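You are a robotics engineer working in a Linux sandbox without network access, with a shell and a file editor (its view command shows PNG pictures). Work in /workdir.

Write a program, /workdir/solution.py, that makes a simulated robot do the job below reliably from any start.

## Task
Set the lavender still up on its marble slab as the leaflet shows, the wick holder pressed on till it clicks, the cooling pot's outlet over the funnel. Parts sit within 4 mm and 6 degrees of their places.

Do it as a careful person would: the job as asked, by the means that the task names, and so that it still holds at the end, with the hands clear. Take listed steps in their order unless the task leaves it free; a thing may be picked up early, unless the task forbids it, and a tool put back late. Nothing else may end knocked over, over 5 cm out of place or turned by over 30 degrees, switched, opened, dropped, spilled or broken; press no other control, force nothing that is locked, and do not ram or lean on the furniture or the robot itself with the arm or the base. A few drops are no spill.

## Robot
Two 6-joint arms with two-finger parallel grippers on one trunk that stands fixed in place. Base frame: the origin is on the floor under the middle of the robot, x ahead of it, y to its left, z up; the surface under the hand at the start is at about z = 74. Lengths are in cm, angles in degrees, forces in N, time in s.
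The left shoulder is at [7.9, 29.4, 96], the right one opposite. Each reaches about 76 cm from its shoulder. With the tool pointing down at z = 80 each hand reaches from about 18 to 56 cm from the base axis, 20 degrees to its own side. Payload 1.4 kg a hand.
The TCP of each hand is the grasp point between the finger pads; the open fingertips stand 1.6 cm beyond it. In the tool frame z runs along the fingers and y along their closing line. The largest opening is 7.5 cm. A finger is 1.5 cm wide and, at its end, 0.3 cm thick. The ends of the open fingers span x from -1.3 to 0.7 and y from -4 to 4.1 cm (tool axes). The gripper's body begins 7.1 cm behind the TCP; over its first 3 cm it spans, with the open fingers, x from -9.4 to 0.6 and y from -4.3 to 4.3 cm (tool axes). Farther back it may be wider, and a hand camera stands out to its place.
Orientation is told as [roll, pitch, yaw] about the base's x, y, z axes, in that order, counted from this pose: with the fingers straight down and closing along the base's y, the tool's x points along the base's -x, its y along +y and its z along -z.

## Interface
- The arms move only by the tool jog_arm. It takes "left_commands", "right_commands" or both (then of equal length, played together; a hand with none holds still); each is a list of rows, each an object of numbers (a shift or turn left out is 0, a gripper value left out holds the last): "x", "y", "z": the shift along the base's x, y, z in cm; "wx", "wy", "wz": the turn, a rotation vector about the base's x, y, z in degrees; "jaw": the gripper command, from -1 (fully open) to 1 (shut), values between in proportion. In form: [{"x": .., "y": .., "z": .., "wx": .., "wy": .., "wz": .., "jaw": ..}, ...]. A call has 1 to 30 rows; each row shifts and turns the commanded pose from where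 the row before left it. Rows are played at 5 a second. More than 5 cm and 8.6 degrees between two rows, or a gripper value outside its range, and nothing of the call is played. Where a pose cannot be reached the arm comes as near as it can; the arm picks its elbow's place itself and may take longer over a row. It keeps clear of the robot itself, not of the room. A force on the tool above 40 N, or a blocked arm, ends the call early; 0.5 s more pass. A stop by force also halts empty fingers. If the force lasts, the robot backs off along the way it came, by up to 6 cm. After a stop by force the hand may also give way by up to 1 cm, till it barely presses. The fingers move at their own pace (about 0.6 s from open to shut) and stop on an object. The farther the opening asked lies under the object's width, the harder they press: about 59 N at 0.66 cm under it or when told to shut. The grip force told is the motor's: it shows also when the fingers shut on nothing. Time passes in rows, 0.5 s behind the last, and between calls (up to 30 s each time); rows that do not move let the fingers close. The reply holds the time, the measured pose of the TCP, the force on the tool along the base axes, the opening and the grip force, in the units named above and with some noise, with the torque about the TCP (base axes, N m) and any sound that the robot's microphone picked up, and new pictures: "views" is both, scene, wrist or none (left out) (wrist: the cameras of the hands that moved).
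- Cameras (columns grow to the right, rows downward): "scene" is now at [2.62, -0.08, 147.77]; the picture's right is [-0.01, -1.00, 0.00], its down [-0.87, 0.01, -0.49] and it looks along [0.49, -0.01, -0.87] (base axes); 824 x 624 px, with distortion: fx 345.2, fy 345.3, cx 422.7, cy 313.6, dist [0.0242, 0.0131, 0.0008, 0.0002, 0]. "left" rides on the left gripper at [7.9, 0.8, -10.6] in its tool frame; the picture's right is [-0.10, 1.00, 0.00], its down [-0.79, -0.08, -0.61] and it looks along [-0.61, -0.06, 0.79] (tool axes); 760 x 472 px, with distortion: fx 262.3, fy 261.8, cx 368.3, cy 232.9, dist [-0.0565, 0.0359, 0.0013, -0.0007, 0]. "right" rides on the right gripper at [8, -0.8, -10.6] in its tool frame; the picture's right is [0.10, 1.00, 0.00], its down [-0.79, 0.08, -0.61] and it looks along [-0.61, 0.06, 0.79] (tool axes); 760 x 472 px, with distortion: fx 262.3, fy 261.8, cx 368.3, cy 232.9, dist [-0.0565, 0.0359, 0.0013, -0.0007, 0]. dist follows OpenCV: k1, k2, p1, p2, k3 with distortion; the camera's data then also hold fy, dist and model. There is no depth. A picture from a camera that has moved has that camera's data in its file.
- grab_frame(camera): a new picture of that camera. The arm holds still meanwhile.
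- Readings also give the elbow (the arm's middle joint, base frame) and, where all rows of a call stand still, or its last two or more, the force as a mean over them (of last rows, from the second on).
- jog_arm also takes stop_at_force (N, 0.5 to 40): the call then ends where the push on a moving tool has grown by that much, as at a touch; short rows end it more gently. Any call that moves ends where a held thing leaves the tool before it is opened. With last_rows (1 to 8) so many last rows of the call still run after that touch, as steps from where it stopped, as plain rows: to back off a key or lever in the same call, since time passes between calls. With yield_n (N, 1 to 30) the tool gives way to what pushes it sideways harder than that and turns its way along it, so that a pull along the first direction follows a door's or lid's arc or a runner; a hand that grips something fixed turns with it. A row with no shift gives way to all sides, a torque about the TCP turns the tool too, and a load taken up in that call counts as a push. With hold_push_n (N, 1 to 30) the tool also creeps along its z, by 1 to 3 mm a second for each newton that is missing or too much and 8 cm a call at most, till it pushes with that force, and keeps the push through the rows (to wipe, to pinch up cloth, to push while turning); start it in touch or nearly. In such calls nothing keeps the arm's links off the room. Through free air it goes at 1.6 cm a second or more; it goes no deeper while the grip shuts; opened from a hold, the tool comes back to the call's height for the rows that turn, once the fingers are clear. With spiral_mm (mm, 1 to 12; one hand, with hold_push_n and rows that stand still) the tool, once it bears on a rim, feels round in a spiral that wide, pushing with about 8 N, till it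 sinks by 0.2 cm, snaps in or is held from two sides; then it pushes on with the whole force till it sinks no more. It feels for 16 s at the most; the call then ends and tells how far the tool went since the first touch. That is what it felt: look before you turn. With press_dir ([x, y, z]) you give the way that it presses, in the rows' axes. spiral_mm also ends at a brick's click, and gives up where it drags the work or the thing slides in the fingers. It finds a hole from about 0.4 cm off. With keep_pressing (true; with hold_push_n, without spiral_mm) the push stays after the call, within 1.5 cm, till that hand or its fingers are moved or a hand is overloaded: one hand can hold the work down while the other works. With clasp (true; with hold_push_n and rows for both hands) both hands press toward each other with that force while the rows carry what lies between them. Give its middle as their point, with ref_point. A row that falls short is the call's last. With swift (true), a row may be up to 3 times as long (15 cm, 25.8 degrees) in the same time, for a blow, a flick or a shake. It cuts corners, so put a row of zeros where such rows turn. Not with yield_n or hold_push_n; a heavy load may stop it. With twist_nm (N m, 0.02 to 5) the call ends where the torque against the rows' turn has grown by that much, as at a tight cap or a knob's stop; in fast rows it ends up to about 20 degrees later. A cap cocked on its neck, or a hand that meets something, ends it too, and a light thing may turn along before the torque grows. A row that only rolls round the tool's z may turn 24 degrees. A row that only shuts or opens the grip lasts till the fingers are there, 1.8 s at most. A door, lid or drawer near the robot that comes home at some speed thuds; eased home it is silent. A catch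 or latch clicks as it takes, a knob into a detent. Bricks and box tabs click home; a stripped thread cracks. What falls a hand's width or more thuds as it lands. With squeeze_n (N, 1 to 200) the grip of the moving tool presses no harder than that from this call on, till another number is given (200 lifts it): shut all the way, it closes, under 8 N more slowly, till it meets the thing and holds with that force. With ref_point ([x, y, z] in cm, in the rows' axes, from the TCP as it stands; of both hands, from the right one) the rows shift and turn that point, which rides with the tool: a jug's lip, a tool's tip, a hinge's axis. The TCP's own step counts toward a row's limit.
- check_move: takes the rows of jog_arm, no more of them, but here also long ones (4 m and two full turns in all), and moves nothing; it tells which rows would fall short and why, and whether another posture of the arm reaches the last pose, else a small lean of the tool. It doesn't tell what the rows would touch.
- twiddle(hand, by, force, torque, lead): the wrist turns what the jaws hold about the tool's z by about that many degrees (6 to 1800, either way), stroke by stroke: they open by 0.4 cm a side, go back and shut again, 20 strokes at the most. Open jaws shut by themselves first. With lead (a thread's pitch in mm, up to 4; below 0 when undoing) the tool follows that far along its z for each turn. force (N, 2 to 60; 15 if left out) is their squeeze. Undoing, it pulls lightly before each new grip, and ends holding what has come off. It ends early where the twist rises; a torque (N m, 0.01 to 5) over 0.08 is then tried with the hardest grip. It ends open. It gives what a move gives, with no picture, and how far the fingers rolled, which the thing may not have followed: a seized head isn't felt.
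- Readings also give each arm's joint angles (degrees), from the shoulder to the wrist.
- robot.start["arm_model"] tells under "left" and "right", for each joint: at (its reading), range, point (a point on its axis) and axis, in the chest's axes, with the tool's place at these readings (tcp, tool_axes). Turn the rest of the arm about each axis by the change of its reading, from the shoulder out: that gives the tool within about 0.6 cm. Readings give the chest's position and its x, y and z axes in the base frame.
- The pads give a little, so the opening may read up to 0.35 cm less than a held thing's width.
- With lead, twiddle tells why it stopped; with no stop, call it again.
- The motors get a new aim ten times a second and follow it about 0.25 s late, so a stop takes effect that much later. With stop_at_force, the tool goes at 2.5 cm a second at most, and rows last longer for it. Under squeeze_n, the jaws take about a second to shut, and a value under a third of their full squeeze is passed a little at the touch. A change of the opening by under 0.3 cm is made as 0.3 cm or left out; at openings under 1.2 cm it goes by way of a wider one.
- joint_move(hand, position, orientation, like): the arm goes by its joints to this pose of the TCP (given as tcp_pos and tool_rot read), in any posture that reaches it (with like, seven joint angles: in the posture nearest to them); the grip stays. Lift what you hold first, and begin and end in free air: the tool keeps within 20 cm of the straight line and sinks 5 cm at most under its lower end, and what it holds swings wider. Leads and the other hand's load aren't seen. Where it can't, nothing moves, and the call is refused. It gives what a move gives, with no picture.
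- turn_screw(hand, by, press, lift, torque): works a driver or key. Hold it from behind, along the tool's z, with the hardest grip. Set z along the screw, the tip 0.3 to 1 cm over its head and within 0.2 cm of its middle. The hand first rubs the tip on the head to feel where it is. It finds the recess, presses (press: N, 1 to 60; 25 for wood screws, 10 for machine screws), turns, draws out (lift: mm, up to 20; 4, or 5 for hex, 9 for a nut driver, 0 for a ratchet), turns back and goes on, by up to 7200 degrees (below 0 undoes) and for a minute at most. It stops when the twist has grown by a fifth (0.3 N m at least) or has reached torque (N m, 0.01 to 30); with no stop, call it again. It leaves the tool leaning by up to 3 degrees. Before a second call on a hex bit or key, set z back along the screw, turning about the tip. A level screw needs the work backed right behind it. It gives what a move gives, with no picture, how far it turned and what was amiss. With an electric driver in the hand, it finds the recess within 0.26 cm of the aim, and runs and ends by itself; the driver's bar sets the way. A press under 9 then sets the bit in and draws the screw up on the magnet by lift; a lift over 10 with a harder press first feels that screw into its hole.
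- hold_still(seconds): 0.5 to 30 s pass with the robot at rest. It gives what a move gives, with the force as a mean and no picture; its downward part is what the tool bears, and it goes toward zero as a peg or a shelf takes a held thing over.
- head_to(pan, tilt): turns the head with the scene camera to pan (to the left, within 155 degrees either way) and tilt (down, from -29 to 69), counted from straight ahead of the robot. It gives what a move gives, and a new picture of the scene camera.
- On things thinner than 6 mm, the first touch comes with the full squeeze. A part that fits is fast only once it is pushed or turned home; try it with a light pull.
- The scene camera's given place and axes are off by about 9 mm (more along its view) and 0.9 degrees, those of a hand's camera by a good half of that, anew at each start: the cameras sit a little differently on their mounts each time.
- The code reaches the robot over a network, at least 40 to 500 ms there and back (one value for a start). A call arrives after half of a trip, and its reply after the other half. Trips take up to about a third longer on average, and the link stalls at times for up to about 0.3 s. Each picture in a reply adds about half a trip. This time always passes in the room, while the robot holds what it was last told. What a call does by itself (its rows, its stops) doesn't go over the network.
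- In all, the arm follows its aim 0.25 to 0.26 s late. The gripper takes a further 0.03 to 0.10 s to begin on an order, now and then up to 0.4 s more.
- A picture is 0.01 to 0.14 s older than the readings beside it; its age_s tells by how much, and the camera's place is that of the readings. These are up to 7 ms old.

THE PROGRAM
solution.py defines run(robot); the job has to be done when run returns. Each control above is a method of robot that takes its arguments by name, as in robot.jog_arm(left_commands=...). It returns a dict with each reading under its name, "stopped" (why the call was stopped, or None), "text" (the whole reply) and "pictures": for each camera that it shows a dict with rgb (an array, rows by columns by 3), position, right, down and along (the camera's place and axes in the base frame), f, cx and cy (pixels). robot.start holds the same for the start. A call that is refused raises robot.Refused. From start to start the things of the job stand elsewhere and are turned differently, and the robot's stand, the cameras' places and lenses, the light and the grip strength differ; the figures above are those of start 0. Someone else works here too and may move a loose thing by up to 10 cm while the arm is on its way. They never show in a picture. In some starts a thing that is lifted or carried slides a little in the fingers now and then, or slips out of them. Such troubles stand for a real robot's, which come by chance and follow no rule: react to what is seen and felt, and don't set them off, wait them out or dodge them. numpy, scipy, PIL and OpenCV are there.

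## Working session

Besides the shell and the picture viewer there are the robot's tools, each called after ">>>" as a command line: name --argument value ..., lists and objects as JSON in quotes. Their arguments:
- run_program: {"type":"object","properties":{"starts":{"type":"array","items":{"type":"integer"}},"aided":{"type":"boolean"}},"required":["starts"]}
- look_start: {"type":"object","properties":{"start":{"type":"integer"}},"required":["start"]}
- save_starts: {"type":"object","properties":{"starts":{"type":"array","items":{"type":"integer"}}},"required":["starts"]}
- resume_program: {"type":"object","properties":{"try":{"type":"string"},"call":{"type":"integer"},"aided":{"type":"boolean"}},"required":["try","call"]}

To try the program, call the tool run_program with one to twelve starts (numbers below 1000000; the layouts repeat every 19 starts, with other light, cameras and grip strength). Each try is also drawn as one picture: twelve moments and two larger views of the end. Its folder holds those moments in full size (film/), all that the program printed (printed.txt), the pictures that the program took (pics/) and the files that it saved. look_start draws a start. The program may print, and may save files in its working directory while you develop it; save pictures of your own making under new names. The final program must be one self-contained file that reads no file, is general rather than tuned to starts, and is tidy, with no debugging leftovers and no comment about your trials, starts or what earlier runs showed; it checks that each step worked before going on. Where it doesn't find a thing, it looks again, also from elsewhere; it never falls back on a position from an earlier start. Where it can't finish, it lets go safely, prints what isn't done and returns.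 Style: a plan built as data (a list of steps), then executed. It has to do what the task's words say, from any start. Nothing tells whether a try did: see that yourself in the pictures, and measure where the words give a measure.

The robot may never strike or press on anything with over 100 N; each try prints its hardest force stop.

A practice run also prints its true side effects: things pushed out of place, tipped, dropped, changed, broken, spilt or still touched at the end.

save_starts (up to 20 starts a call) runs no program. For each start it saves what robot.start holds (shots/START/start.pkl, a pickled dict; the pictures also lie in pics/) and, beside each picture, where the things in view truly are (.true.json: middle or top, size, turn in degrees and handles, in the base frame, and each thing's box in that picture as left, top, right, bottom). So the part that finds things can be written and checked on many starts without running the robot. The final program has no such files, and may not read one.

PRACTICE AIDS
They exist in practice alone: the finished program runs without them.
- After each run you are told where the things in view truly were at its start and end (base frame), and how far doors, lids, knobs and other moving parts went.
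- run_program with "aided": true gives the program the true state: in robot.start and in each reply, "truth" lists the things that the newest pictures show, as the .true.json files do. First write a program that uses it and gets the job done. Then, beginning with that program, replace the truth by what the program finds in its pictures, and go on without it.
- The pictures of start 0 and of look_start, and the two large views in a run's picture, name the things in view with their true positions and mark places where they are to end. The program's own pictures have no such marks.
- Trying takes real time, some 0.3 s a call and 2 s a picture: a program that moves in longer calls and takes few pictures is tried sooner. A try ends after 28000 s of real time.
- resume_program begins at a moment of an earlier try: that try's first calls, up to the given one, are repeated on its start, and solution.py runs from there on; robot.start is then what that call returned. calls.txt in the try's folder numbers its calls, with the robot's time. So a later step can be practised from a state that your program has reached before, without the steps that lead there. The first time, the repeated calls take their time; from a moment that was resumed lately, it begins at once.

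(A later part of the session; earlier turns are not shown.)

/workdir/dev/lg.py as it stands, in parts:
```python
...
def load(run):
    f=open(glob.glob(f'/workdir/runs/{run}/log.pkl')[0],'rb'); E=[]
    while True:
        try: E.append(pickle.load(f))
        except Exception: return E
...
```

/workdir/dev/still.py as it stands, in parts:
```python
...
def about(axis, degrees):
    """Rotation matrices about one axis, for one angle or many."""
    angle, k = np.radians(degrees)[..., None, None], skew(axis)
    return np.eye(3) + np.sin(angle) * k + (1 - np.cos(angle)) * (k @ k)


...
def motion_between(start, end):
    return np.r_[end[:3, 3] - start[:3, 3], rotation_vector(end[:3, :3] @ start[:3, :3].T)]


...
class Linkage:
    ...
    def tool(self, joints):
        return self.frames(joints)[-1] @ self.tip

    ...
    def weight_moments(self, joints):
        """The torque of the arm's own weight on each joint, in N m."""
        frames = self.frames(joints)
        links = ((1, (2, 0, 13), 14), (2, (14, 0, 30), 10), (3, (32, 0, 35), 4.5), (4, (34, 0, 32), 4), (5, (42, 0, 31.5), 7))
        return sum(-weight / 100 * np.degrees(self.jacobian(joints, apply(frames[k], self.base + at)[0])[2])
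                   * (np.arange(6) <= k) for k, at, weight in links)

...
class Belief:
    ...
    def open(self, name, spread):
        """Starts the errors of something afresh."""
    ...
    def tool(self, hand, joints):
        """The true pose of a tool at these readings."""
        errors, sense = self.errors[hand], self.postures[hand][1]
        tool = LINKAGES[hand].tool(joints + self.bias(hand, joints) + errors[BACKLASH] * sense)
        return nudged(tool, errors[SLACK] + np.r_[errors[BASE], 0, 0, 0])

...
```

View /workdir/pics/a.png

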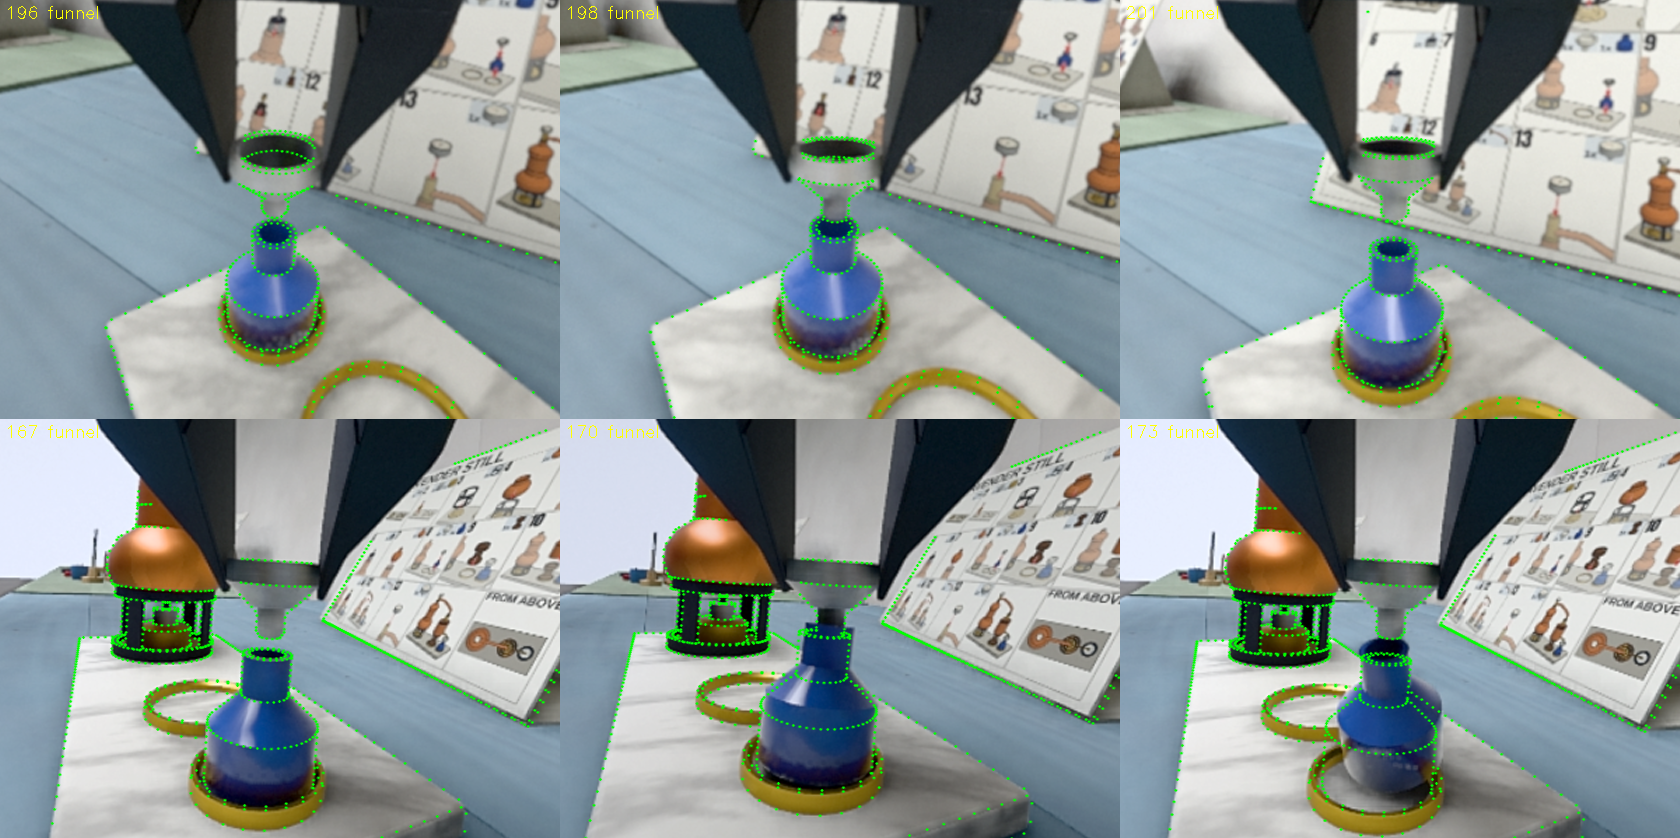

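```bash
cd /workdir/dev; export OMP_NUM_THREADS=1 OPENBLAS_NUM_THREADS=1; cat > t20.py <<'E'
from lg import *
np.set_printoptions(precision=2,suppress=True,linewidth=200)
run,lo,hi=sys.argv[1],int(sys.argv[2]),int(sys.argv[3])
E=load(run)
for e in E:
    if e[0]=='plan' and lo-12<=e[1]<=hi: t=e[3]; print(f'PLAN {e[2]} onto {t.step.onto} {t.hand} cost {t.cost:.1f} pitch {np.degrees(np.arccos(-t.tool[2,2])):.0f}')
    if e[0]=='follow' and lo<=e[1]<=hi:
        d=e[3]; L=LINKAGES[d['h']]
        print(e[1],d['stack'].split('/')[-2:],'want',d['goal']-d['q0'],'got',d['q']-d['q0'],'cmd-q',d['cmd']-d['q'],'err',(L.tool(d['q'])-L.tool(d['goal']))[:3,3],'load %.2f'%d['load'])
print(d['q'])
E
python t20.py 019_start2 166 185; python t20.py 019_start5 195 210;  python t20.py 019_start10 253 264
```

```text
PLAN funnel onto flask right cost 9.9 pitch 52
PLAN funnel onto flask right cost 9.7 pitch 52
166 ['go', 'travel'] want [ 11.91 -44.37  73.88 -25.29 -37.14 -31.25] got [ 11.67 -44.41  73.73 -25.07 -37.44 -31.48] cmd-q [ 0.6  -1.86  0.84 -1.43 -0.65 -0.65] err [ 0.09 -0.11  0.09] load 0.07
167 ['lower', 'glide'] want [ 0.5   1.62  1.27 -3.43  0.48  0.6 ] got [ 0.61  1.93  1.04 -3.36  0.61  0.49] cmd-q [ 0.28  1.01  0.93 -1.33  0.76  0.96] err [ 0.03  0.07 -0.14] load 0.11
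168 ['trim', 'trim'] want [ 0.    0.61  0.    0.    0.   -0.42] got [-0.02  0.63 -0.04  0.04 -0.04 -0.18] cmd-q [ 0.12  1.29  0.04 -0.46  0.24 -1.09] err [-0.    0.01  0.  ] load 0.11
169 ['trim', 'trim'] want [ 0.    0.    0.    0.    0.   -0.41] got [-0.01 -0.07 -0.01  0.05  0.05 -0.17] cmd-q [ 0.11  0.15  0.01 -0.47  0.15 -1.09] err [ 0.   -0.    0.05] load 0.11
170 ['lower', 'glide'] want [-0.09  1.74  1.47 -3.8  -0.03  0.51] got [-0.2   1.29  0.68 -4.02 -0.26  0.73] cmd-q [-0.2   1.77  1.47 -1.09  0.31  0.63] err [0.58 0.28 0.91] load 0.11
171 ['lower', 'glide'] want [-0.2   0.75  0.95 -0.24  0.22 -0.15] got [-0.09  0.13  0.83 -2.26  0.1  -0.11] cmd-q [-0.51  1.93  0.8   0.72  1.   -0.89] err [0.69 0.5  1.13] load 0.11
172 ['place', 'glide'] want [-0.   -2.16 -0.79  2.96 -0.   -0.  ] got [ 0.06 -2.54 -0.5   3.07 -0.06  0.07] cmd-q [-0.16 -1.58 -1.46  0.94  0.26 -0.29] err [-0.17 -0.    0.11] load 0.11
173 ['lower', 'glide'] want [-0.26  0.12 -0.45  2.91  0.2  -0.29] got [-0.14  0.01 -0.04  1.96  0.38 -0.09] cmd-q [-0.5   1.41  0.28 -0.36  0.71 -1.05] err [0.04 0.09 0.08] load 0.11
174 ['trim', 'trim'] want [ 0.    0.8   0.    0.    0.   -0.32] got [ 0.08  0.41 -0.04 -0.44 -0.13 -0.04] cmd-q [-0.18  1.69  0.03  0.01  0.33 -1.14] err [0.14 0.21 0.47] load 0.11
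175 ['trim', 'trim'] want [ 0.    0.    0.    1.17  0.   -1.57] got [ 0.03 -0.07  0.01  0.01 -0.04 -1.02] cmd-q [-0.13  0.16 -0.01  2.21  0.25 -1.4 ] err [0.28 0.23 0.35] load 0.11
176 ['trim', 'trim'] want [ 0.    0.    0.    1.28  0.   -1.09] got [ 0.04  0.01 -0.07  0.2  -0.17 -0.81] cmd-q [-0.14  0.08  0.07  2.13  0.38 -1.13] err [0.27 0.26 0.32] load 0.11
177 ['trim', 'trim'] want [0.   0.   0.   1.21 0.58 0.  ] got [ 0.04 -0.01 -0.01  0.03  0.24  0.07] cmd-q [-0.14  0.09  0.    2.23  1.23 -0.28] err [0.25 0.28 0.34] load 0.11
178 ['lower', 'glide'] want [-0.36  2.45  0.9  -2.58 -0.17  1.69] got [-0.21  1.62  0.49 -5.54 -0.72  1.51] cmd-q [-0.54  2.14  1.09  1.65 -0.39  1.03] err [1.05 0.84 1.76] load 0.11
179 ['lower', 'glide'] want [-0.16  1.1   0.64  2.41  0.34  0.26] got [ 0.02 -0.01  0.02  0.02  0.26  0.26] cmd-q [-0.57  2.42  1.29  3.45  0.97  0.85] err [1.12 0.77 1.93] load 0.11
180 ['place', 'glide'] want [-0.   -0.94 -0.34  1.29 -0.   -0.  ] got [-0.01 -0.73 -0.37  1.27 -0.09  0.02] cmd-q [-0.08 -2.18 -1.14  1.07  0.29  0.2 ] err [-0.03 -0.   -0.16] load 0.11
181 ['lower', 'glide'] want [-0.49 -1.43  0.19  5.12  0.14 -0.28] got [-0.36 -1.31 -0.04  4.49  0.51 -0.11] cmd-q [-0.52  1.18  0.91 -0.68  0.52 -1.02] err [0.28 0.16 0.18] load 0.11
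182 ['trim', 'trim'] want [ 0.    0.42  0.9  -0.32  0.    0.  ] got [ 0.25  0.43  0.69 -0.3   0.09  0.06] cmd-q [-0.35  1.28  0.89 -1.32  0.11 -0.28] err [0.   0.22 0.11] load 0.11
183 ['trim', 'trim'] want [0.   0.   0.   0.   0.76 0.24] got [-0.03 -0.05 -0.08  0.05  0.96  0.18] cmd-q [-0.07  0.13  0.07 -0.47  0.68  0.9 ] err [ 0.09 -0.05  0.06] load 0.11
184 ['trim', 'trim'] want [0.   0.   0.   0.   0.   1.26] got [-0.05 -0.03  0.12 -0.1  -0.12  1.37] cmd-q [-0.05  0.12 -0.12 -0.33  0.33  0.74] err [-0.04 -0.02 -0.01] load 0.11
185 ['lower', 'glide'] want [-0.34  2.24  0.61 -2.75 -1.39 -1.79] got [-0.19  1.95  0.63 -2.97 -1.38 -1.43] cmd-q [-0.55  1.6   0.66 -1.1  -0.96 -1.21] err [0.01 0.18 0.28] load 0.11
[ 26.66  33.17 113.32 -15.02  63.88 -22.59]
PLAN funnel onto flask right cost 1.5 pitch 25
195 ['go', 'travel'] want [ 38.83  43.54 -77.25  19.84  21.66  57.95] got [ 38.8   43.58 -77.81  20.21  21.54  58.01] cmd-q [ 0.52  1.44 -0.69  0.98 -0.75  0.87] err [0.08 0.06 0.23] load 0.26
196 ['lower', 'glide'] want [-0.    0.38  3.49 -3.69 -0.25 -0.02] got [-0.06  0.55  2.58 -3.34 -0.33 -0.06] cmd-q [ 0.18  1.28  1.53 -1.86 -0.78  0.16] err [0.25 0.1  0.3 ] load 0.34
197 ['trim', 'trim'] want [0.   0.88 0.   0.   0.   0.  ] got [ 0.04  0.76  0.04 -0.    0.12  0.04] cmd-q [ 0.08  1.55 -0.12 -0.49 -0.33  0.08] err [0.   0.01 0.09] load 0.34
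198 ['lower', 'glide'] want [-0.05  0.04  3.38 -4.14 -0.1  -0.08] got [-0.06 -0.06  1.58 -4.21 -0.07 -0.14] cmd-q [-0.05  1.53  2.41 -1.47 -0.89 -0.87] err [0.86 0.47 1.09] load 0.34
199 ['lower', 'glide'] want [ -0.53  -8.35  22.7  -23.75  -1.2    0.69] got [ -0.61  -9.23  21.59 -23.87  -1.03   0.63] cmd-q [-0.42 -1.37  1.71 -1.56 -1.04  0.99] err [0.84 0.32 1.48] load 0.34
200 ['place', 'glide'] want [-0.   -1.31 -1.17  2.49 -0.   -0.  ] got [-0.03 -1.06 -1.67  2.43 -0.02 -0.03] cmd-q [-0.09 -2.5  -0.74  1.22 -0.2   0.26] err [0.23 0.1  0.09] load 0.34
201 ['lower', 'glide'] want [-0.06 -0.22  1.17  1.3  -0.13  0.15] got [-0.04  0.22 -0.04  1.4  -0.1   0.29] cmd-q [-0.51  0.87  1.8  -1.79 -0.9   0.79] err [0.46 0.27 0.3 ] load 0.34
202 ['trim', 'trim'] want [ 0.    0.    1.89 -1.24  0.    0.  ] got [ 0.04 -0.13  1.54 -1.51  0.06 -0.05] cmd-q [-0.16  0.12  0.94 -1.42 -0.29  0.28] err [0.28 0.17 0.38] load 0.34
203 ['trim', 'trim'] want [ 0.    0.    0.    0.88  0.   -0.47] got [-0.02 -0.01 -0.04  0.97 -0.02 -0.41] cmd-q [-0.11 -0.   -0.05  1.09 -0.2  -0.99] err [-0.01 -0.01  0.02] load 0.34
204 ['lower', 'glide'] want [-0.09  0.79  3.59 -5.92 -0.15  0.36] got [-0.05  0.6   2.24 -5.66 -0.47  0.49] cmd-q [-0.53  1.5   1.94 -1.96 -0.54  0.8 ] err [0.57 0.47 0.92] load 0.34
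205 ['lower', 'glide'] want [-0.05 -0.12  3.18 -3.    0.27  0.05] got [-0.05 -0.59  1.99 -3.73  0.23  0.53] cmd-q [-0.49 -1.75  1.78 -0.99  0.89  0.45] err [0.92 0.56 1.3 ] load 0.34
206 ['place', 'glide'] want [-0.   -1.54 -1.12  2.67 -0.   -0.  ] got [ 0.01 -1.29 -1.19  2.38 -0.16 -0.07] cmd-q [-0.13 -2.46 -1.17  1.44  0.37  0.31] err [ 0.06  0.09 -0.11] load 0.34
207 ['lower', 'glide'] want [ 0.2  -0.13  0.29  2.22  0.58 -0.26] got [ 0.36  0.18 -0.29  1.73  0.41 -0.38] cmd-q [ 0.33  0.98  1.18 -1.23  1.02 -0.8 ] err [0.29 0.38 0.17] load 0.34
208 ['trim', 'trim'] want [ 0.   -0.65  2.17 -1.68  0.    0.96] got [-0.08 -0.35  1.39 -1.49 -0.13  1.  ] cmd-q [ 0.2  -2.5   1.37 -1.92  0.34  0.9 ] err [0.28 0.12 0.16] load 0.34
209 ['trim', 'trim'] want [0.   0.   0.   0.91 0.   0.  ] got [-0.03  0.12 -0.14  0.92 -0.11 -0.08] cmd-q [ 0.15 -1.01  0.05  1.14  0.32  0.31] err [ 0.04  0.02 -0.03] load 0.34
210 ['lower', 'glide'] want [ 0.36  1.38  1.75 -3.59  0.73 -0.82] got [ 0.23  1.49  0.64 -3.08  0.56 -0.69] cmd-q [ 0.62  1.2   1.71 -2.23  1.02 -1.06] err [0.42 0.16 0.47] load 0.34
[29.16 42.02 90.53  6.63 89.05  1.1 ]
PLAN pipe onto dome right cost 2.0 pitch 47
253 ['go', 'travel'] want [ 46.31 -28.47   5.63  24.01  31.33  30.27] got [ 46.15 -28.63   5.97  23.56  31.09  30.2 ] cmd-q [ 0.48  1.25 -1.94  1.01  1.42  0.57] err [ 0.07 -0.03 -0.01] load 0.84
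254 ['lower', 'glide'] want [-0.21 -0.46  3.61 -3.06  0.09 -0.46] got [-0.34 -0.27  3.43 -2.97 -0.01 -0.39] cmd-q [-0.21 -2.28  0.88 -1.71  1.26 -1.08] err [ 0.08 -0.03 -0.06] load 0.88
255 ['trim', 'trim'] want [0.   0.   0.   0.   0.72 0.  ] got [0.03 0.05 0.21 0.05 0.69 0.05] cmd-q [-0.12 -0.96 -0.39 -0.83  1.22 -0.5 ] err [-0.09 -0.02 -0.2 ] load 0.88
256 ['lower', 'glide'] want [-0.25 -0.59  4.45 -4.46 -0.7  -0.31] got [-0.06 -1.25  4.2  -4.67 -0.12 -1.2 ] cmd-q [-0.53 -1.43  0.95 -1.44 -1.03 -0.13] err [ 0.09 -0.02  0.77] load 0.88
257 ['lower', 'glide'] want [-0.24  0.55  0.91 -0.45 -0.98  0.92] got [-0.06  0.16  0.3  -0.89 -0.02  0.05] cmd-q [-0.52  1.48  1.31 -1.22 -1.42  1.4 ] err [0.33 0.02 0.86] load 0.88
258 ['place', 'glide'] want [ 0.    0.13 -3.82  3.69 -0.    0.  ] got [ 0.    0.07 -3.54  3.48  0.05 -0.13] cmd-q [-0.09  1.15 -1.92  0.83  0.11  0.07] err [-0.01 -0.04 -0.09] load 0.88
259 ['lower', 'glide'] want [-0.13  0.56 -0.62  1.61 -1.    1.19] got [-0.18  0.05 -0.92  1.52 -0.93  1.28] cmd-q [-0.29 -1.59  0.99 -1.56 -0.52  0.43] err [ 0.08 -0.    0.62] load 0.88
260 ['trim', 'trim'] want [ 0.    0.72  0.87 -0.45  0.   -0.46] got [ 0.14  0.7   0.98 -0.35  0.14 -0.23] cmd-q [-0.23  1.12  0.59 -1.74  0.03 -1.24] err [-0.11  0.04 -0.07] load 0.88
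261 ['trim', 'trim'] want [ 0.   -0.47 -0.5  -0.2   0.   -0.36] got [-0.11 -0.78  0.17 -0.73 -0.09 -0.3 ] cmd-q [ 0.03 -1.79 -2.31 -1.14  0.25 -1.09] err [-0.02 -0.09 -0.09] load 0.88
262 ['trim', 'trim'] want [0.  0.6 0.  0.  0.  0. ] got [-0.05  0.52 -0.21 -0.1  -0.01 -0.19] cmd-q [-0.03  1.18 -0.55 -0.7   0.17 -0.25] err [0.1  0.01 0.23] load 0.88
263 ['trim', 'trim'] want [ 0.    0.37 -0.7   1.15  0.    0.83] got [-0.03  0.04 -0.02  0.04  0.09  0.69] cmd-q [-0.06  1.43 -2.31  1.76  0.07  0.67] err [0.13 0.03 0.06] load 0.88
264 ['lower', 'glide'] want [ 0.07 -0.01  3.29 -2.64 -0.17 -0.16] got [ 0.18 -0.14  3.63 -3.24 -0.21 -0.16] cmd-q [ 0.01 -0.09  0.36 -1.05 -0.41 -1.03] err [0.01 0.13 0.01] load 0.88
[ 36.78  14.03  90.44  32.72 107.58  16.3 ]
```

```bash
cd /workdir/dev; export OMP_NUM_THREADS=1 OPENBLAS_NUM_THREADS=1; python sv.py 019_start10:253w,254w,256w,259w,264w,267w
```

```text
(no output)
```

View /workdir/pics/a.png

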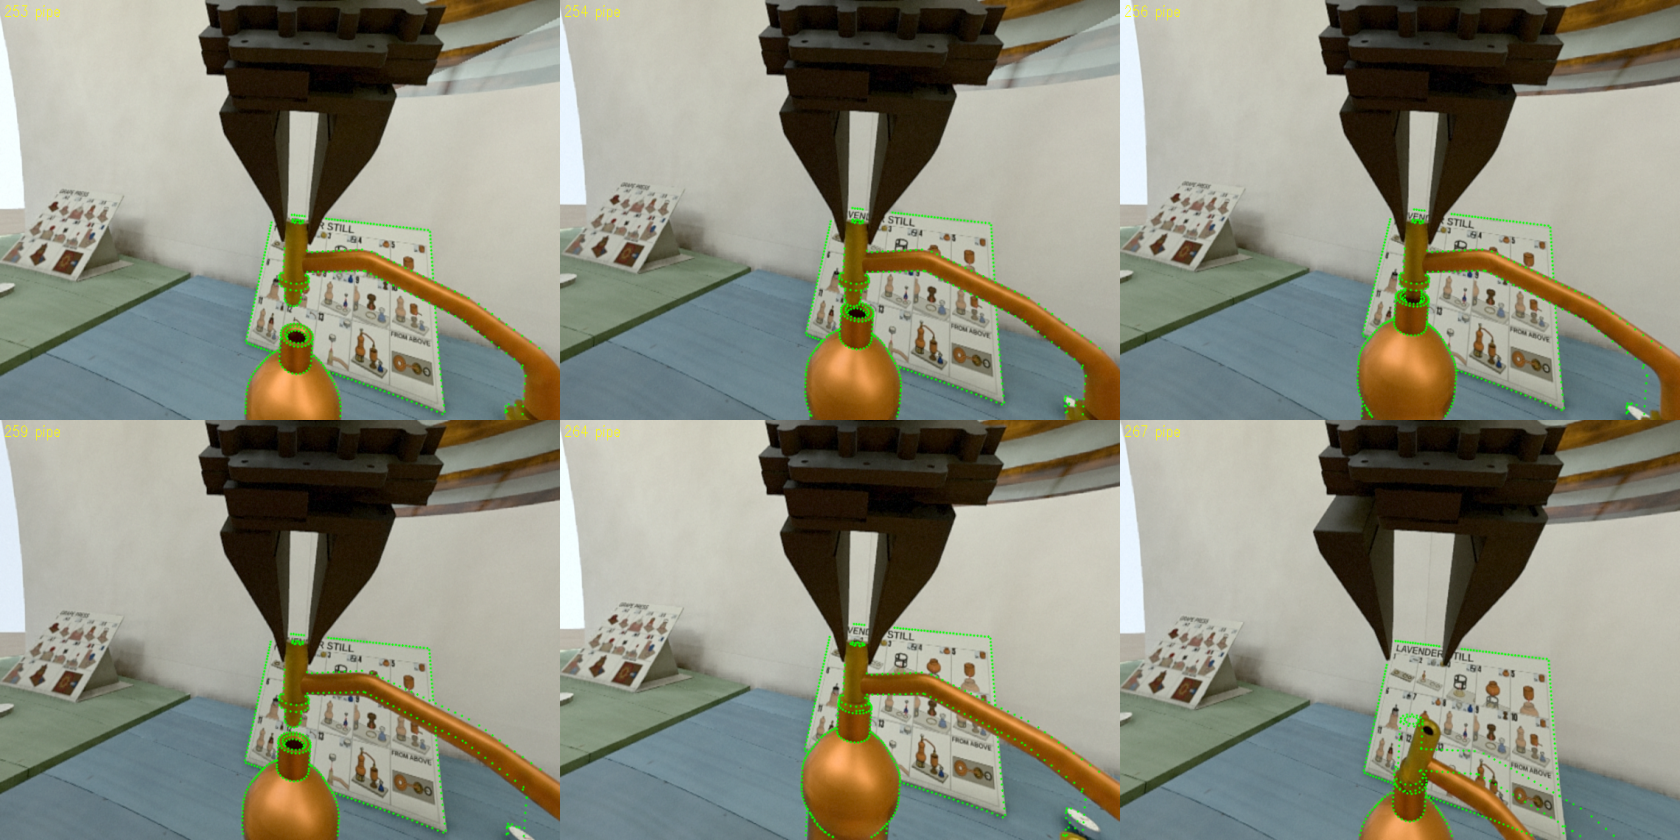

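```bash
cd /workdir/dev; export OMP_NUM_THREADS=1 OPENBLAS_NUM_THREADS=1; cat > t21.py <<'E'
from lg import *
np.set_printoptions(precision=2,suppress=True,linewidth=220)
D=[]
for run in ['013_start0','013_start1','013_start3','013_start5','014_start0','014_start3','014_start5','019_start2','019_start3','019_start5','019_start10']:
    try: E=load(run)
    except Exception as x: print(run,x); continue
    calls={e[1]:e for e in E if e[0]=='call'}
    for e in E:
        if e[0]=='follow':
            d=dict(e[3]); d['run']=run; d['n']=e[1]; d['step']=e[2]; c=calls[e[1]]; d['rows']=len(c[4].get(d['h']+'_commands',[])); d['time']=c[5]['time']; D.append(d)
pickle.dump(D,open('fol.pkl','wb')); print(len(D))
from collections import Counter
print(Counter('/'.join(d['stack'].split('/')[-2:]) for d in D))
for run in sorted({d['run'] for d in D}):
  for h in SIDES:
    X=[d for d in D if d['run']==run and d['h']==h and (d['stack'].endswith('travel') or d['stack'].endswith('pick/glide') or d['stack'].endswith('release/glide'))]
    if len(X)<10: continue
    o=f'{run:12} {h:5} {len(X):3}'
    for j in range(6):
        p=[(d['q']-d['goal'])[j] for d in X if d['sense'][j]==1 and (d['goal']-d['q0'])[j]>1]; m=[(d['q']-d['goal'])[j] for d in X if d['sense'][j]==-1 and (d['goal']-d['q0'])[j]<-1]
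        o+=f' | {np.mean(p):5.2f} {np.mean(m):5.2f} ±{np.sqrt((np.var(p)+np.var(m))/2):.2f}'
    print(o)
E
python t21.py 2>&1 | grep -v Warn
```

```text
014_start0 list index out of range
014_start3 list index out of range
014_start5 list index out of range
1751
Counter({'go/travel': 437, 'lower/glide': 428, 'trim/trim': 353, 'pick/glide': 293, 'release/glide': 96, 'place/glide': 58, 'pick/trim': 46, 'withdraw/glide': 25, 'lower/press': 9, 'set_down/glide': 6})
013_start0   left   49 |  0.03  0.02 ±0.19 | -0.05  0.13 ±0.19 | -0.07 -0.15 ±0.36 |  0.06 -0.01 ±0.27 |  0.08 -0.08 ±0.13 |  0.11 -0.06 ±0.23
013_start0   right  51 |  0.00 -0.03 ±0.21 |  0.05  0.02 ±0.22 | -0.05  0.04 ±0.36 | -0.07  0.01 ±0.29 | -0.11 -0.01 ±0.17 |  0.04 -0.02 ±0.18
013_start1   left   49 |  0.12  0.04 ±0.12 |  0.04  0.10 ±0.17 | -0.01 -0.01 ±0.27 | -0.05  0.09 ±0.25 |  0.10 -0.00 ±0.13 |  0.06  0.06 ±0.13
013_start1   right  49 |  0.13 -0.03 ±0.15 | -0.00 -0.01 ±0.13 | -0.06 -0.01 ±0.26 | -0.07  0.12 ±0.23 |  0.07 -0.02 ±0.12 |  0.05 -0.08 ±0.22
013_start3   left   49 | -0.06 -0.01 ±0.14 |  0.04  0.04 ±0.20 | -0.08 -0.07 ±0.25 |  0.01  0.04 ±0.21 | -0.05  0.02 ±0.16 | -0.07  0.03 ±0.21
013_start3   right  31 |  0.08  0.06 ±0.17 |  0.00 -0.10 ±0.15 | -0.04  0.10 ±0.27 | -0.03  0.05 ±0.20 |  0.04  0.02 ±0.14 |  0.04  0.17 ±0.21
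013_start5   left   27 |  0.01 -0.03 ±0.18 |  0.82 -0.03 ±1.83 | -0.04 -1.89 ±4.07 |  1.16 -0.00 ±2.67 |  0.03 -0.26 ±0.19 |  0.05  0.01 ±0.54
013_start5   right  69 |  0.01  0.08 ±0.17 | -0.02  0.01 ±0.22 | -0.08 -0.00 ±0.35 | -0.07  0.20 ±0.26 |  0.03 -0.10 ±0.13 | -0.04  0.05 ±0.15
019_start10  left   44 |  0.08 -0.03 ±0.19 |  0.06 -0.04 ±0.26 | -0.04  0.00 ±0.37 | -0.01  0.14 ±0.29 |  0.08 -0.14 ±0.17 |  0.04  0.01 ±0.17
019_start10  right  70 |  0.03  0.01 ±0.20 | -0.00 -0.01 ±0.26 |  0.11 -0.02 ±0.44 |  0.12  0.03 ±0.29 |  0.00 -0.10 ±0.17 | -0.01 -0.04 ±0.24
019_start2   left   63 |  0.03  0.04 ±0.17 |  0.07 -0.03 ±0.26 | -0.07  0.04 ±0.39 |  0.03 -0.02 ±0.31 |  0.09 -0.10 ±0.15 |  0.08  0.02 ±0.21
019_start2   right  32 | -0.01  0.01 ±0.19 |  0.01 -0.12 ±0.26 |  0.05  0.00 ±0.25 |  0.05  0.06 ±0.24 |  0.04 -0.13 ±0.16 | -0.02  0.05 ±0.24
019_start3   left   49 | -0.03  0.08 ±0.07 |  0.01  0.10 ±0.14 | -0.18 -0.02 ±0.28 |  0.01  0.05 ±0.24 |  0.03  0.08 ±0.14 | -0.08  0.09 ±0.16
019_start3   right  49 |  0.04 -0.02 ±0.17 |  0.02 -0.06 ±0.25 | -0.03  0.05 ±0.40 | -0.05  0.04 ±0.29 |  0.01  0.02 ±0.15 | -0.06  0.04 ±0.25
019_start5   left   55 |  0.01  0.01 ±0.15 |  0.02  0.02 ±0.22 | -0.05 -0.02 ±0.30 |  0.07 -0.04 ±0.23 |  0.03 -0.09 ±0.19 | -0.04  0.02 ±0.18
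019_start5   right  90 | -0.02  0.04 ±0.15 | -0.01  0.02 ±0.17 | -0.10 -0.03 ±0.28 |  0.01  0.10 ±0.24 |  0.04 -0.07 ±0.18 |  0.01  0.02 ±0.19
```

```bash
cd /workdir/dev; export OMP_NUM_THREADS=1 OPENBLAS_NUM_THREADS=1; cat > t22.py <<'E'
from lg import *
np.set_printoptions(precision=2,suppress=True,linewidth=220)
D=pickle.load(open('fol.pkl','rb'))
def free(d): return d['stack'].endswith(('travel','pick/glide','release/glide','place/glide'))
bins=[0,.5,1,2,3,4,6,8,11,15,20,30,50,200]
print(bins)
for j in range(6):
  for same in (1,-1):
    P=[]
    for run in sorted({d['run'] for d in D}):
        for h in SIDES:
            X=[d for d in D if d['run']==run and d['h']==h and free(d) and abs(d['sense'][j])==1 and abs((d['goal']-d['q0'])[j])>1 and abs(d['q']-d['goal']).max()<1.6]
            if len(X)<5: continue
            r=np.array([(d['q']-d['goal'])[j] for d in X]); r-=r.mean(); q=np.array([d['q'][j] for d in X]); s=np.array([d['sense'][j] for d in X]); n=np.array([d['n'] for d in X])
            a,b=np.triu_indices(len(X),1); k=(s[a]*s[b]==same)
            P.append(np.c_[abs(q[a]-q[b]),r[a]*r[b],abs(n[a]-n[b]),(r[a]**2+r[b]**2)/2][k])
    P=np.vstack(P)
    print(j,same,'var %.3f'%P[:,3].mean(),' '.join('%5.2f'%(P[(P[:,0]>=a)&(P[:,0]<b),1].mean()/P[:,3].mean()) for a,b in zip(bins,bins[1:])),'| far in time',' '.join('%5.2f'%(P[(P[:,0]>=a)&(P[:,0]<b)&(P[:,2]>12),1].mean()/P[:,3].mean()) for a,b in zip(bins,bins[1:8])),'| by time',' '.join('%5.2f'%(P[(P[:,2]>=a)&(P[:,2]<b),1].mean()/P[:,3].mean()) for a,b in zip((1,2,4,8,16,32),(2,4,8,16,32,300))))
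E
python t22.py 2>&1 | grep -v Warn
```

```text
  print(j,same,'var %.3f'%P[:,3].mean(),' '.join('%5.2f'%(P[(P[:,0]>=a)&(P[:,0]<b),1].mean()/P[:,3].mean()) for a,b in zip(bins,bins[1:])),'| far in time',' '.join('%5.2f'%(P[(P[:,0]>=a)&(P[:,0]<b)&(P[:,2]>12),1].mean()/P[:,3].mean()) for a,b in zip(bins,bins[1:8])),'| by time',' '.join('%5.2f'%(P[(P[:,2]>=a)&(P[:,2]<b),1].mean()/P[:,3].mean()) for a,b in zip((1,2,4,8,16,32),(2,4,8,16,32,300))))
  ret = ret.dtype.type(ret / rcount)
[0, 0.5, 1, 2, 3, 4, 6, 8, 11, 15, 20, 30, 50, 200]
0 1 var 0.029  0.18 -1.70 -0.07  0.11 -0.18  0.01  0.00 -0.19  0.04  0.01 -0.10 -0.01 -0.04 | far in time  0.15 -1.64 -0.07  0.11 -0.22  0.01  0.03 | by time   nan  0.12  0.01 -0.16 -0.10 -0.03
0 -1 var 0.028  0.02 -0.26  0.06  0.25  0.04 -0.12 -0.63 -0.09 -0.03  0.01 -0.04 -0.06 -0.00 | far in time  0.05 -0.26  0.06  0.24  0.06 -0.12 -0.66 | by time   nan  0.18  0.04 -0.02  0.02 -0.05
1 1 var 0.058  0.41  0.19  0.32  0.36  0.28 -0.01 -0.08 -0.04 -0.04 -0.05  0.01 -0.10  0.24 | far in time  0.37  0.11  0.35  0.41  0.30 -0.01 -0.11 | by time  0.01 -0.02  0.16  0.19  0.16  0.07
1 -1 var 0.056  0.04 -0.11 -0.10 -0.12 -0.08 -0.04  0.00 -0.06 -0.12 -0.11 -0.10 -0.05  0.14 | far in time  0.01 -0.15 -0.09 -0.14 -0.05 -0.04  0.01 | by time -0.07 -0.08 -0.00  0.02 -0.00 -0.02
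2 1 var 0.117  0.16 -0.03 -0.20  0.11  0.16  0.05 -0.07 -0.08 -0.03  0.00 -0.04 -0.04 -0.11 | far in time  0.17 -0.03 -0.24  0.14  0.17  0.04 -0.07 | by time  0.10  0.05 -0.04  0.01 -0.03 -0.03
2 -1 var 0.113  0.04 -0.13 -0.07 -0.10 -0.01 -0.08 -0.07  0.04  0.01 -0.01 -0.00 -0.02  0.01 | far in time -0.02 -0.14 -0.09 -0.18  0.04 -0.07 -0.05 | by time -0.07 -0.07  0.04  0.03 -0.04 -0.02
3 1 var 0.090  0.28  0.25  0.20 -0.07 -0.00 -0.01 -0.12 -0.02  0.13 -0.04  0.02  0.01  0.07 | far in time  0.25  0.25  0.25 -0.08 -0.01 -0.02 -0.16 | by time  0.10  0.05  0.05  0.08  0.06  0.02
3 -1 var 0.087  0.04 -0.05  0.04  0.10 -0.03 -0.07 -0.08  0.00 -0.09 -0.03 -0.10 -0.13 -0.08 | far in time  0.05 -0.02  0.03  0.10  0.02 -0.08 -0.08 | by time -0.13 -0.17  0.01 -0.03 -0.03 -0.02
4 1 var 0.030  0.27  0.12  0.36  0.35  0.24  0.09  0.11 -0.07 -0.18  0.03  0.02  0.17  0.06 | far in time  0.28  0.12  0.37  0.35  0.26  0.07  0.08 | by time   nan  0.41  0.13 -0.14  0.08  0.07
4 -1 var 0.032 -0.29  0.01 -0.23 -0.50 -0.56 -0.13 -0.36 -0.04  0.05 -0.12 -0.03 -0.14 -0.04 | far in time -0.31 -0.02 -0.20 -0.49 -0.52 -0.09 -0.35 | by time   nan -0.23 -0.22 -0.28 -0.08 -0.12
5 1 var 0.048  0.20 -0.57 -0.29  0.00  0.02  0.06 -0.05 -0.03  0.01 -0.08 -0.10  0.02 -0.06 | far in time  0.19 -0.54 -0.31 -0.00  0.02  0.04 -0.04 | by time   nan -0.13  0.04 -0.09 -0.00 -0.04
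5 -1 var 0.047  0.26 -0.43 -0.08 -0.04 -0.14  0.13  0.02  0.04 -0.08 -0.01 -0.11 -0.01 -0.08 | far in time  0.25 -0.43 -0.07 -0.06 -0.14  0.07  0.05 | by time   nan  0.02 -0.01 -0.01 -0.02 -0.04
```

```bash
cd /workdir/dev; export OMP_NUM_THREADS=1 OPENBLAS_NUM_THREADS=1; cat > t23.py <<'E'
from lg import *
np.set_printoptions(precision=2,suppress=True,linewidth=220)
D=pickle.load(open('fol.pkl','rb'))
def free(d): return d['stack'].endswith(('travel','pick/glide','release/glide','place/glide'))
N=np.arange(2,1500,1.0)
for j in range(6):
  for mode in ('plain','signed'):
    pw=np.zeros(len(N)); tot=0
    for run in sorted({d['run'] for d in D}):
        for h in SIDES:
            X=[d for d in D if d['run']==run and d['h']==h and free(d) and abs(d['sense'][j])==1 and abs((d['goal']-d['q0'])[j])>1 and abs(d['q']-d['goal']).max()<1.6]
            seen=set(); Y=[]
            for d in X:
                key=tuple(np.round(d['goal']/2))
                if key not in seen: seen.add(key); Y.append(d)
            X=Y
            if len(X)<15: continue
            r=np.array([(d['q']-d['goal'])[j] for d in X]); q=np.radians([d['q'][j] for d in X]); s=np.array([d['sense'][j] for d in X])
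            if mode=='signed': r=r*s
            r-=r.mean(); pw+=abs(np.exp(1j*N[:,None]*q)@r)**2/len(r)*2; tot+=(r**2).sum()
    k=np.argsort(-pw)[:6]; print(j,mode,'median %.3f'%(np.median(pw)/tot),[(int(N[i]),round(pw[i]/tot,2)) for i in k])
E
python t23.py 2>&1 | grep -v Warn
```

```text
0 plain median 0.112 [(716, np.float64(0.22)), (717, np.float64(0.21)), (419, np.float64(0.2)), (418, np.float64(0.2)), (502, np.float64(0.2)), (632, np.float64(0.2))]
0 signed median 0.110 [(836, np.float64(0.22)), (145, np.float64(0.22)), (641, np.float64(0.22)), (146, np.float64(0.21)), (1053, np.float64(0.21)), (640, np.float64(0.21))]
1 plain median 0.048 [(17, np.float64(0.11)), (16, np.float64(0.11)), (15, np.float64(0.1)), (18, np.float64(0.1)), (14, np.float64(0.1)), (13, np.float64(0.1))]
1 signed median 0.047 [(290, np.float64(0.12)), (289, np.float64(0.12)), (291, np.float64(0.11)), (288, np.float64(0.11)), (292, np.float64(0.1)), (287, np.float64(0.1))]
2 plain median 0.056 [(1388, np.float64(0.11)), (1387, np.float64(0.11)), (335, np.float64(0.1)), (336, np.float64(0.1)), (1263, np.float64(0.1)), (1264, np.float64(0.1))]
2 signed median 0.054 [(1177, np.float64(0.12)), (1178, np.float64(0.12)), (1176, np.float64(0.11)), (1179, np.float64(0.1)), (1170, np.float64(0.1)), (1169, np.float64(0.1))]
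3 plain median 0.046 [(27, np.float64(0.13)), (26, np.float64(0.12)), (28, np.float64(0.12)), (25, np.float64(0.1)), (29, np.float64(0.1)), (852, np.float64(0.09))]
3 signed median 0.046 [(408, np.float64(0.09)), (309, np.float64(0.09)), (706, np.float64(0.09)), (707, np.float64(0.09)), (310, np.float64(0.08)), (407, np.float64(0.08))]
4 plain median 0.110 [(910, np.float64(0.22)), (909, np.float64(0.22)), (71, np.float64(0.22)), (72, np.float64(0.22)), (968, np.float64(0.22)), (969, np.float64(0.21))]
4 signed median 0.112 [(711, np.float64(0.2)), (1365, np.float64(0.2)), (712, np.float64(0.2)), (1366, np.float64(0.19)), (1364, np.float64(0.19)), (1335, np.float64(0.19))]
5 plain median 0.107 [(1152, np.float64(0.2)), (1146, np.float64(0.2)), (1388, np.float64(0.2)), (1353, np.float64(0.2)), (785, np.float64(0.19)), (486, np.float64(0.19))]
5 signed median 0.105 [(630, np.float64(0.22)), (252, np.float64(0.22)), (851, np.float64(0.22)), (1244, np.float64(0.21)), (429, np.float64(0.21)), (251, np.float64(0.21))]
```

```bash
cd /workdir/dev; export OMP_NUM_THREADS=1 OPENBLAS_NUM_THREADS=1; cat > t24.py <<'E'
from lg import *
np.set_printoptions(precision=2,suppress=True,linewidth=220)
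D=pickle.load(open('fol.pkl','rb'))
prev=None
for d in D:
    d['kind']='/'.join(d['stack'].split('/')[-2:])
    if d['kind']=='lower/glide' and prev['kind'] in('go/travel','place/glide'): d['kind']='hover'
    if d['kind']=='pick/glide' and prev['kind']=='go/travel': d['kind']='pick1'
    prev=d
for j in (1,2,3):
  for kind in ('go/travel','pick1','pick/glide','hover','release/glide','trim/trim'):
    for s in (1,-1):
        X=[d for d in D if d['kind']==kind and d['sense'][j]==s and abs((d['goal']-d['q0'])[j])>.3 and abs(d['q']-d['goal']).max()<1.6]
        if len(X)<8: continue
        r=np.array([(d['q']-d['goal'])[j] for d in X]); w=np.array([abs(d['goal']-d['q0'])[j] for d in X])
        print(j,f'{kind:14}',s,len(X),'mean %.2f sd %.2f'%(r.mean(),r.std()),' small(<1.5): %.2f±%.2f n%d'%(r[w<1.5].mean(),r[w<1.5].std(),(w<1.5).sum()) if (w<1.5).sum()>4 else '')
j=2
X=[d for d in D if d['kind'] in('hover','pick1') and d['sense'][j]==1]
X.sort(key=lambda d:(d['q']-d['goal'])[j])
for d in X[:14]+X[-8:]: print(d['run'],d['h'][0],d['n'],d['step'][:5],d['kind'],'r',d['q']-d['goal'],'want %.1f'%(d['goal']-d['q0'])[j],'q',d['q'].round(0),'M %.1f'%LINKAGES[d['h']].weight_moments(d['q'])[j],'lag %.2f'%d['lag'][j],'load %.2f'%d['load0'])
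E
python t24.py 2>&1 | grep -v Warn
```

```text
1 go/travel      1 282 mean 0.04 sd 0.24  small(<1.5): 0.13±0.17 n31
1 go/travel      -1 150 mean -0.02 sd 0.23 
1 pick1          1 101 mean -0.01 sd 0.16 
1 pick/glide     1 95 mean -0.01 sd 0.14  small(<1.5): -0.01±0.14 n86
1 pick/glide     -1 96 mean 0.05 sd 0.19 
1 hover          1 105 mean 0.01 sd 0.18  small(<1.5): 0.02±0.19 n70
1 hover          -1 24 mean 0.02 sd 0.23  small(<1.5): 0.03±0.23 n23
1 release/glide  1 10 mean -0.14 sd 0.15  small(<1.5): -0.06±0.13 n5
1 release/glide  -1 73 mean 0.00 sd 0.21  small(<1.5): 0.00±0.13 n8
1 trim/trim      1 150 mean -0.08 sd 0.21  small(<1.5): -0.09±0.21 n146
1 trim/trim      -1 64 mean -0.01 sd 0.25  small(<1.5): -0.02±0.24 n62
2 go/travel      1 255 mean -0.03 sd 0.29  small(<1.5): 0.01±0.28 n25
2 go/travel      -1 169 mean -0.06 sd 0.43  small(<1.5): -0.04±0.33 n21
2 pick1          1 99 mean -0.10 sd 0.26  small(<1.5): 0.03±0.25 n12
2 pick/glide     1 63 mean -0.08 sd 0.25  small(<1.5): -0.08±0.25 n63
2 pick/glide     -1 101 mean -0.03 sd 0.30  small(<1.5): -0.03±0.29 n9
2 hover          1 128 mean -0.00 sd 0.43  small(<1.5): 0.17±0.46 n44
2 release/glide  -1 95 mean 0.10 sd 0.33 
2 trim/trim      1 43 mean -0.22 sd 0.31  small(<1.5): -0.17±0.31 n32
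2 trim/trim      -1 40 mean 0.15 sd 0.37  small(<1.5): 0.19±0.35 n34
3 go/travel      1 178 mean 0.03 sd 0.26  small(<1.5): 0.05±0.29 n12
3 go/travel      -1 238 mean 0.04 sd 0.31  small(<1.5): -0.05±0.16 n5
3 pick1          -1 101 mean 0.06 sd 0.23 
3 pick/glide     1 96 mean 0.05 sd 0.28 
3 pick/glide     -1 95 mean 0.07 sd 0.27  small(<1.5): 0.05±0.25 n63
3 hover          -1 144 mean -0.11 sd 0.37  small(<1.5): -0.29±0.35 n28
3 release/glide  1 95 mean -0.07 sd 0.27 
3 trim/trim      1 46 mean -0.32 sd 0.45  small(<1.5): -0.31±0.44 n43
3 trim/trim      -1 55 mean 0.04 sd 0.29  small(<1.5): -0.01±0.25 n48
019_start5 r 201 funne hover r [ 0.02  0.44 -1.2   0.11  0.04  0.14] want 1.2 q [29. 42. 84. 16. 89.  1.] M 5.8 lag 0.45 load 0.34
019_start2 r 149 flask hover r [-0.06  0.35 -1.08  0.65  0.04 -0.18] want 2.4 q [34. 44. 82. 28. 89. -3.] M 5.6 lag 0.52 load 0.64
013_start0 l 130 dome hover r [-0.08  0.45 -0.99  0.28 -0.01 -0.21] want 9.8 q [32. 10. 93. 40. 89. -4.] M 6.2 lag 0.69 load 1.28
019_start10 l 44 wick  pick1 r [ 0.17  0.43 -0.98  0.7   0.01  0.  ] want 2.6 q [31. 64. 63.  8. 97.  6.] M 5.9 lag 0.52 load 0.00
019_start5 r 196 funne hover r [-0.06  0.17 -0.91  0.35 -0.08 -0.04] want 3.5 q [29. 51. 63. 40. 90. -0.] M 5.8 lag 0.45 load 0.26
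013_start0 l 81 boile hover r [-0.14  0.27 -0.85  0.25  0.05 -0.21] want 2.6 q [32. 31. 84. 49. 90.  0.] M 5.6 lag 0.54 load 2.49
013_start5 r 207 flask hover r [-0.19  0.3  -0.81  0.28 -0.19 -0.08] want 1.2 q [ 33.  41.  98.  -2. 107.  17.] M 5.4 lag 0.59 load 0.71
013_start3 l 69 trive hover r [-0.02  0.34 -0.72  0.47 -0.19  0.08] want 6.3 q [ 47.  30. 101.  31.  84. -22.] M 5.1 lag 0.58 load 1.67
013_start5 l 162 dome hover r [-0.05  0.21 -0.67 -0.09 -0.09  0.04] want 9.5 q [53. 51. 46. 24. 91.  0.] M 6.5 lag 0.51 load 1.11
019_start10 l 87 boile pick1 r [ 0.13  0.2  -0.67  0.31 -0.02  0.1 ] want 4.3 q [18. 40. 91. 11. 91. -0.] M 5.7 lag 0.49 load 0.00
019_start5 r 121 sieve pick1 r [-0.11  0.24 -0.66  0.36 -0.04  0.06] want 3.5 q [ 61.  37. 101.   8.  90.  -0.] M 5.3 lag 0.60 load 0.00
013_start0 r 229 pipe pick1 r [-0.26  0.22 -0.64  0.51 -0.2  -0.35] want 5.6 q [ -9.  43.  80.  30.  55. -53.] M 5.7 lag 0.48 load 0.00
019_start5 r 207 funne hover r [ 0.16  0.32 -0.58 -0.48 -0.17 -0.12] want 0.3 q [29. 41. 89. 10. 89.  1.] M 5.8 lag 0.45 load 0.34
013_start0 r 215 coil hover r [ 0.01  0.11 -0.57 -0.09  0.04 -0.07] want 5.3 q [35. 22. 74. 57. 92.  2.] M 5.9 lag 0.48 load 1.52
013_start5 r 424 funne hover r [ 0.03 -0.3   0.81 -0.72  0.   -0.11] want 0.2 q [ 60.  44.  98.   0. 105.  18.] M 5.1 lag 0.72 load 0.25
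013_start5 r 482 funne hover r [ 0.12 -0.45  0.82 -0.58  0.09  0.01] want 0.2 q [ 57.  44.  99.  -1. 105.  17.] M 5.1 lag 0.66 load 0.25
013_start5 r 542 funne hover r [-0.16 -0.11  0.83 -0.72  0.01 -0.09] want 1.2 q [56. 47. 95. -2. 91.  0.] M 5.2 lag 0.71 load 0.25
013_start5 r 443 funne hover r [ 0.03 -0.22  0.89 -0.91  0.1   0.06] want -0.0 q [ 46.  44. 100.  -1.  74. -20.] M 5.0 lag 0.66 load 0.25
013_start5 r 418 funne hover r [ 0.21 -0.1   0.92 -0.54  0.05  0.12] want -1.8 q [ 61.  45.  98.   1. 105.  19.] M 5.1 lag 0.72 load 0.25
013_start5 r 246 funne hover r [-0.1  -0.12  0.96 -1.37 -0.12  0.04] want -1.0 q [30. 37. 99. -1. 90.  1.] M 5.6 lag 0.53 load -0.50
013_start5 r 464 funne hover r [-0.12 -0.16  0.99 -0.29 -0.08  0.08] want -1.1 q [ 47.  44. 100.  -0.  74. -20.] M 5.0 lag 0.66 load 0.25
013_start5 r 487 funne hover r [ 0.1  -0.33  1.04 -0.8   0.03  0.03] want -1.1 q [ 57.  45.  97.  -0. 105.  17.] M 5.1 lag 0.66 load 0.25
```

```bash
cd /workdir/dev; export OMP_NUM_THREADS=1 OPENBLAS_NUM_THREADS=1; cat > t25.py <<'E'
from lg import *
np.set_printoptions(precision=2,suppress=True,linewidth=220)
D=pickle.load(open('fol.pkl','rb'))
prev=None
for d in D:
    d['kind']='/'.join(d['stack'].split('/')[-2:])
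    if d['kind']=='go/travel': d['kind']='carry' if 'carry' in d['stack'] else 'go' if 'pick' in d['stack'] else 'other'
    if d['kind']=='lower/glide' and prev['kind']=='carry': d['kind']='hover'
    if d['kind']=='pick/glide' and prev['kind']=='go': d['kind']='pick1'
    elif d['kind']=='pick/glide' and prev['kind']=='pick1': d['kind']='pick2'
    elif d['kind']=='pick/glide': d['kind']='lift'
    L=LINKAGES[d['h']]; m=motion_between(L.tool(d['goal']),L.tool(d['q'])); R=about(UP,L.side*d['q'][0]); d['e']=np.r_[R@m[:3],np.degrees(R@m[3:])]; d['r']=d['q']-d['goal']; d['prev']=prev
    prev=d
for kind in('go','pick1','pick2','lift','carry','hover','release/glide'):
    X=[d for d in D if d['kind']==kind and abs(d['r']).max()<1.6 and abs(d['prev']['r']).max()<1.6]
    e=np.array([d['e'] for d in X]); p=np.array([d['prev']['e'] for d in X]); r=np.array([d['r'] for d in X]); pr=np.array([d['prev']['r'] for d in X])
    print(f'{kind:14}',len(X),'mean',e.mean(0),'sd',e.std(0),'corr with prev',np.array([np.corrcoef(e[:,k],p[:,k])[0,1] for k in range(6)]),'joint corr prev',np.array([np.corrcoef(r[:,k],pr[:,k])[0,1] for k in range(6)]))
    print('    joint corr 12,23,13',np.corrcoef(r.T)[[1,2,1],[2,3,3]], 'sd',r.std(0))
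E
python t25.py 2>&1 | grep -v Warn; cat cmd.py 2>/dev/null | head -40; grep -n "" /workdir/runs/019_start5/calls.txt | sed -n 194,198p | cut -c1-400
```

```text
  print(f'{kind:14}',len(X),'mean',e.mean(0),'sd',e.std(0),'corr with prev',np.array([np.corrcoef(e[:,k],p[:,k])[0,1] for k in range(6)]),'joint corr prev',np.array([np.corrcoef(r[:,k],pr[:,k])[0,1] for k in range(6)]))
  ret = ret.dtype.type(ret / rcount)
  ret = _var(a, axis=axis, dtype=dtype, out=out, ddof=ddof,
  arrmean = um.true_divide(arrmean, div, out=arrmean,
  ret = ret.dtype.type(ret / rcount)
Traceback (most recent call last):
  File "/workdir/dev/t25.py", line 17, in <module>
    print(f'{kind:14}',len(X),'mean',e.mean(0),'sd',e.std(0),'corr with prev',np.array([np.corrcoef(e[:,k],p[:,k])[0,1] for k in range(6)]),'joint corr prev',np.array([np.corrcoef(r[:,k],pr[:,k])[0,1] for k in range(6)]))
                                                                                                    ~^^^^^
IndexError: too many indices for array: array is 1-dimensional, but 2 were indexed
194:194 450.8 s jog_arm
195:195 459.0 s jog_arm
196:196 461.3 s jog_arm
197:197 463.3 s jog_arm
198:198 465.3 s jog_arm
```

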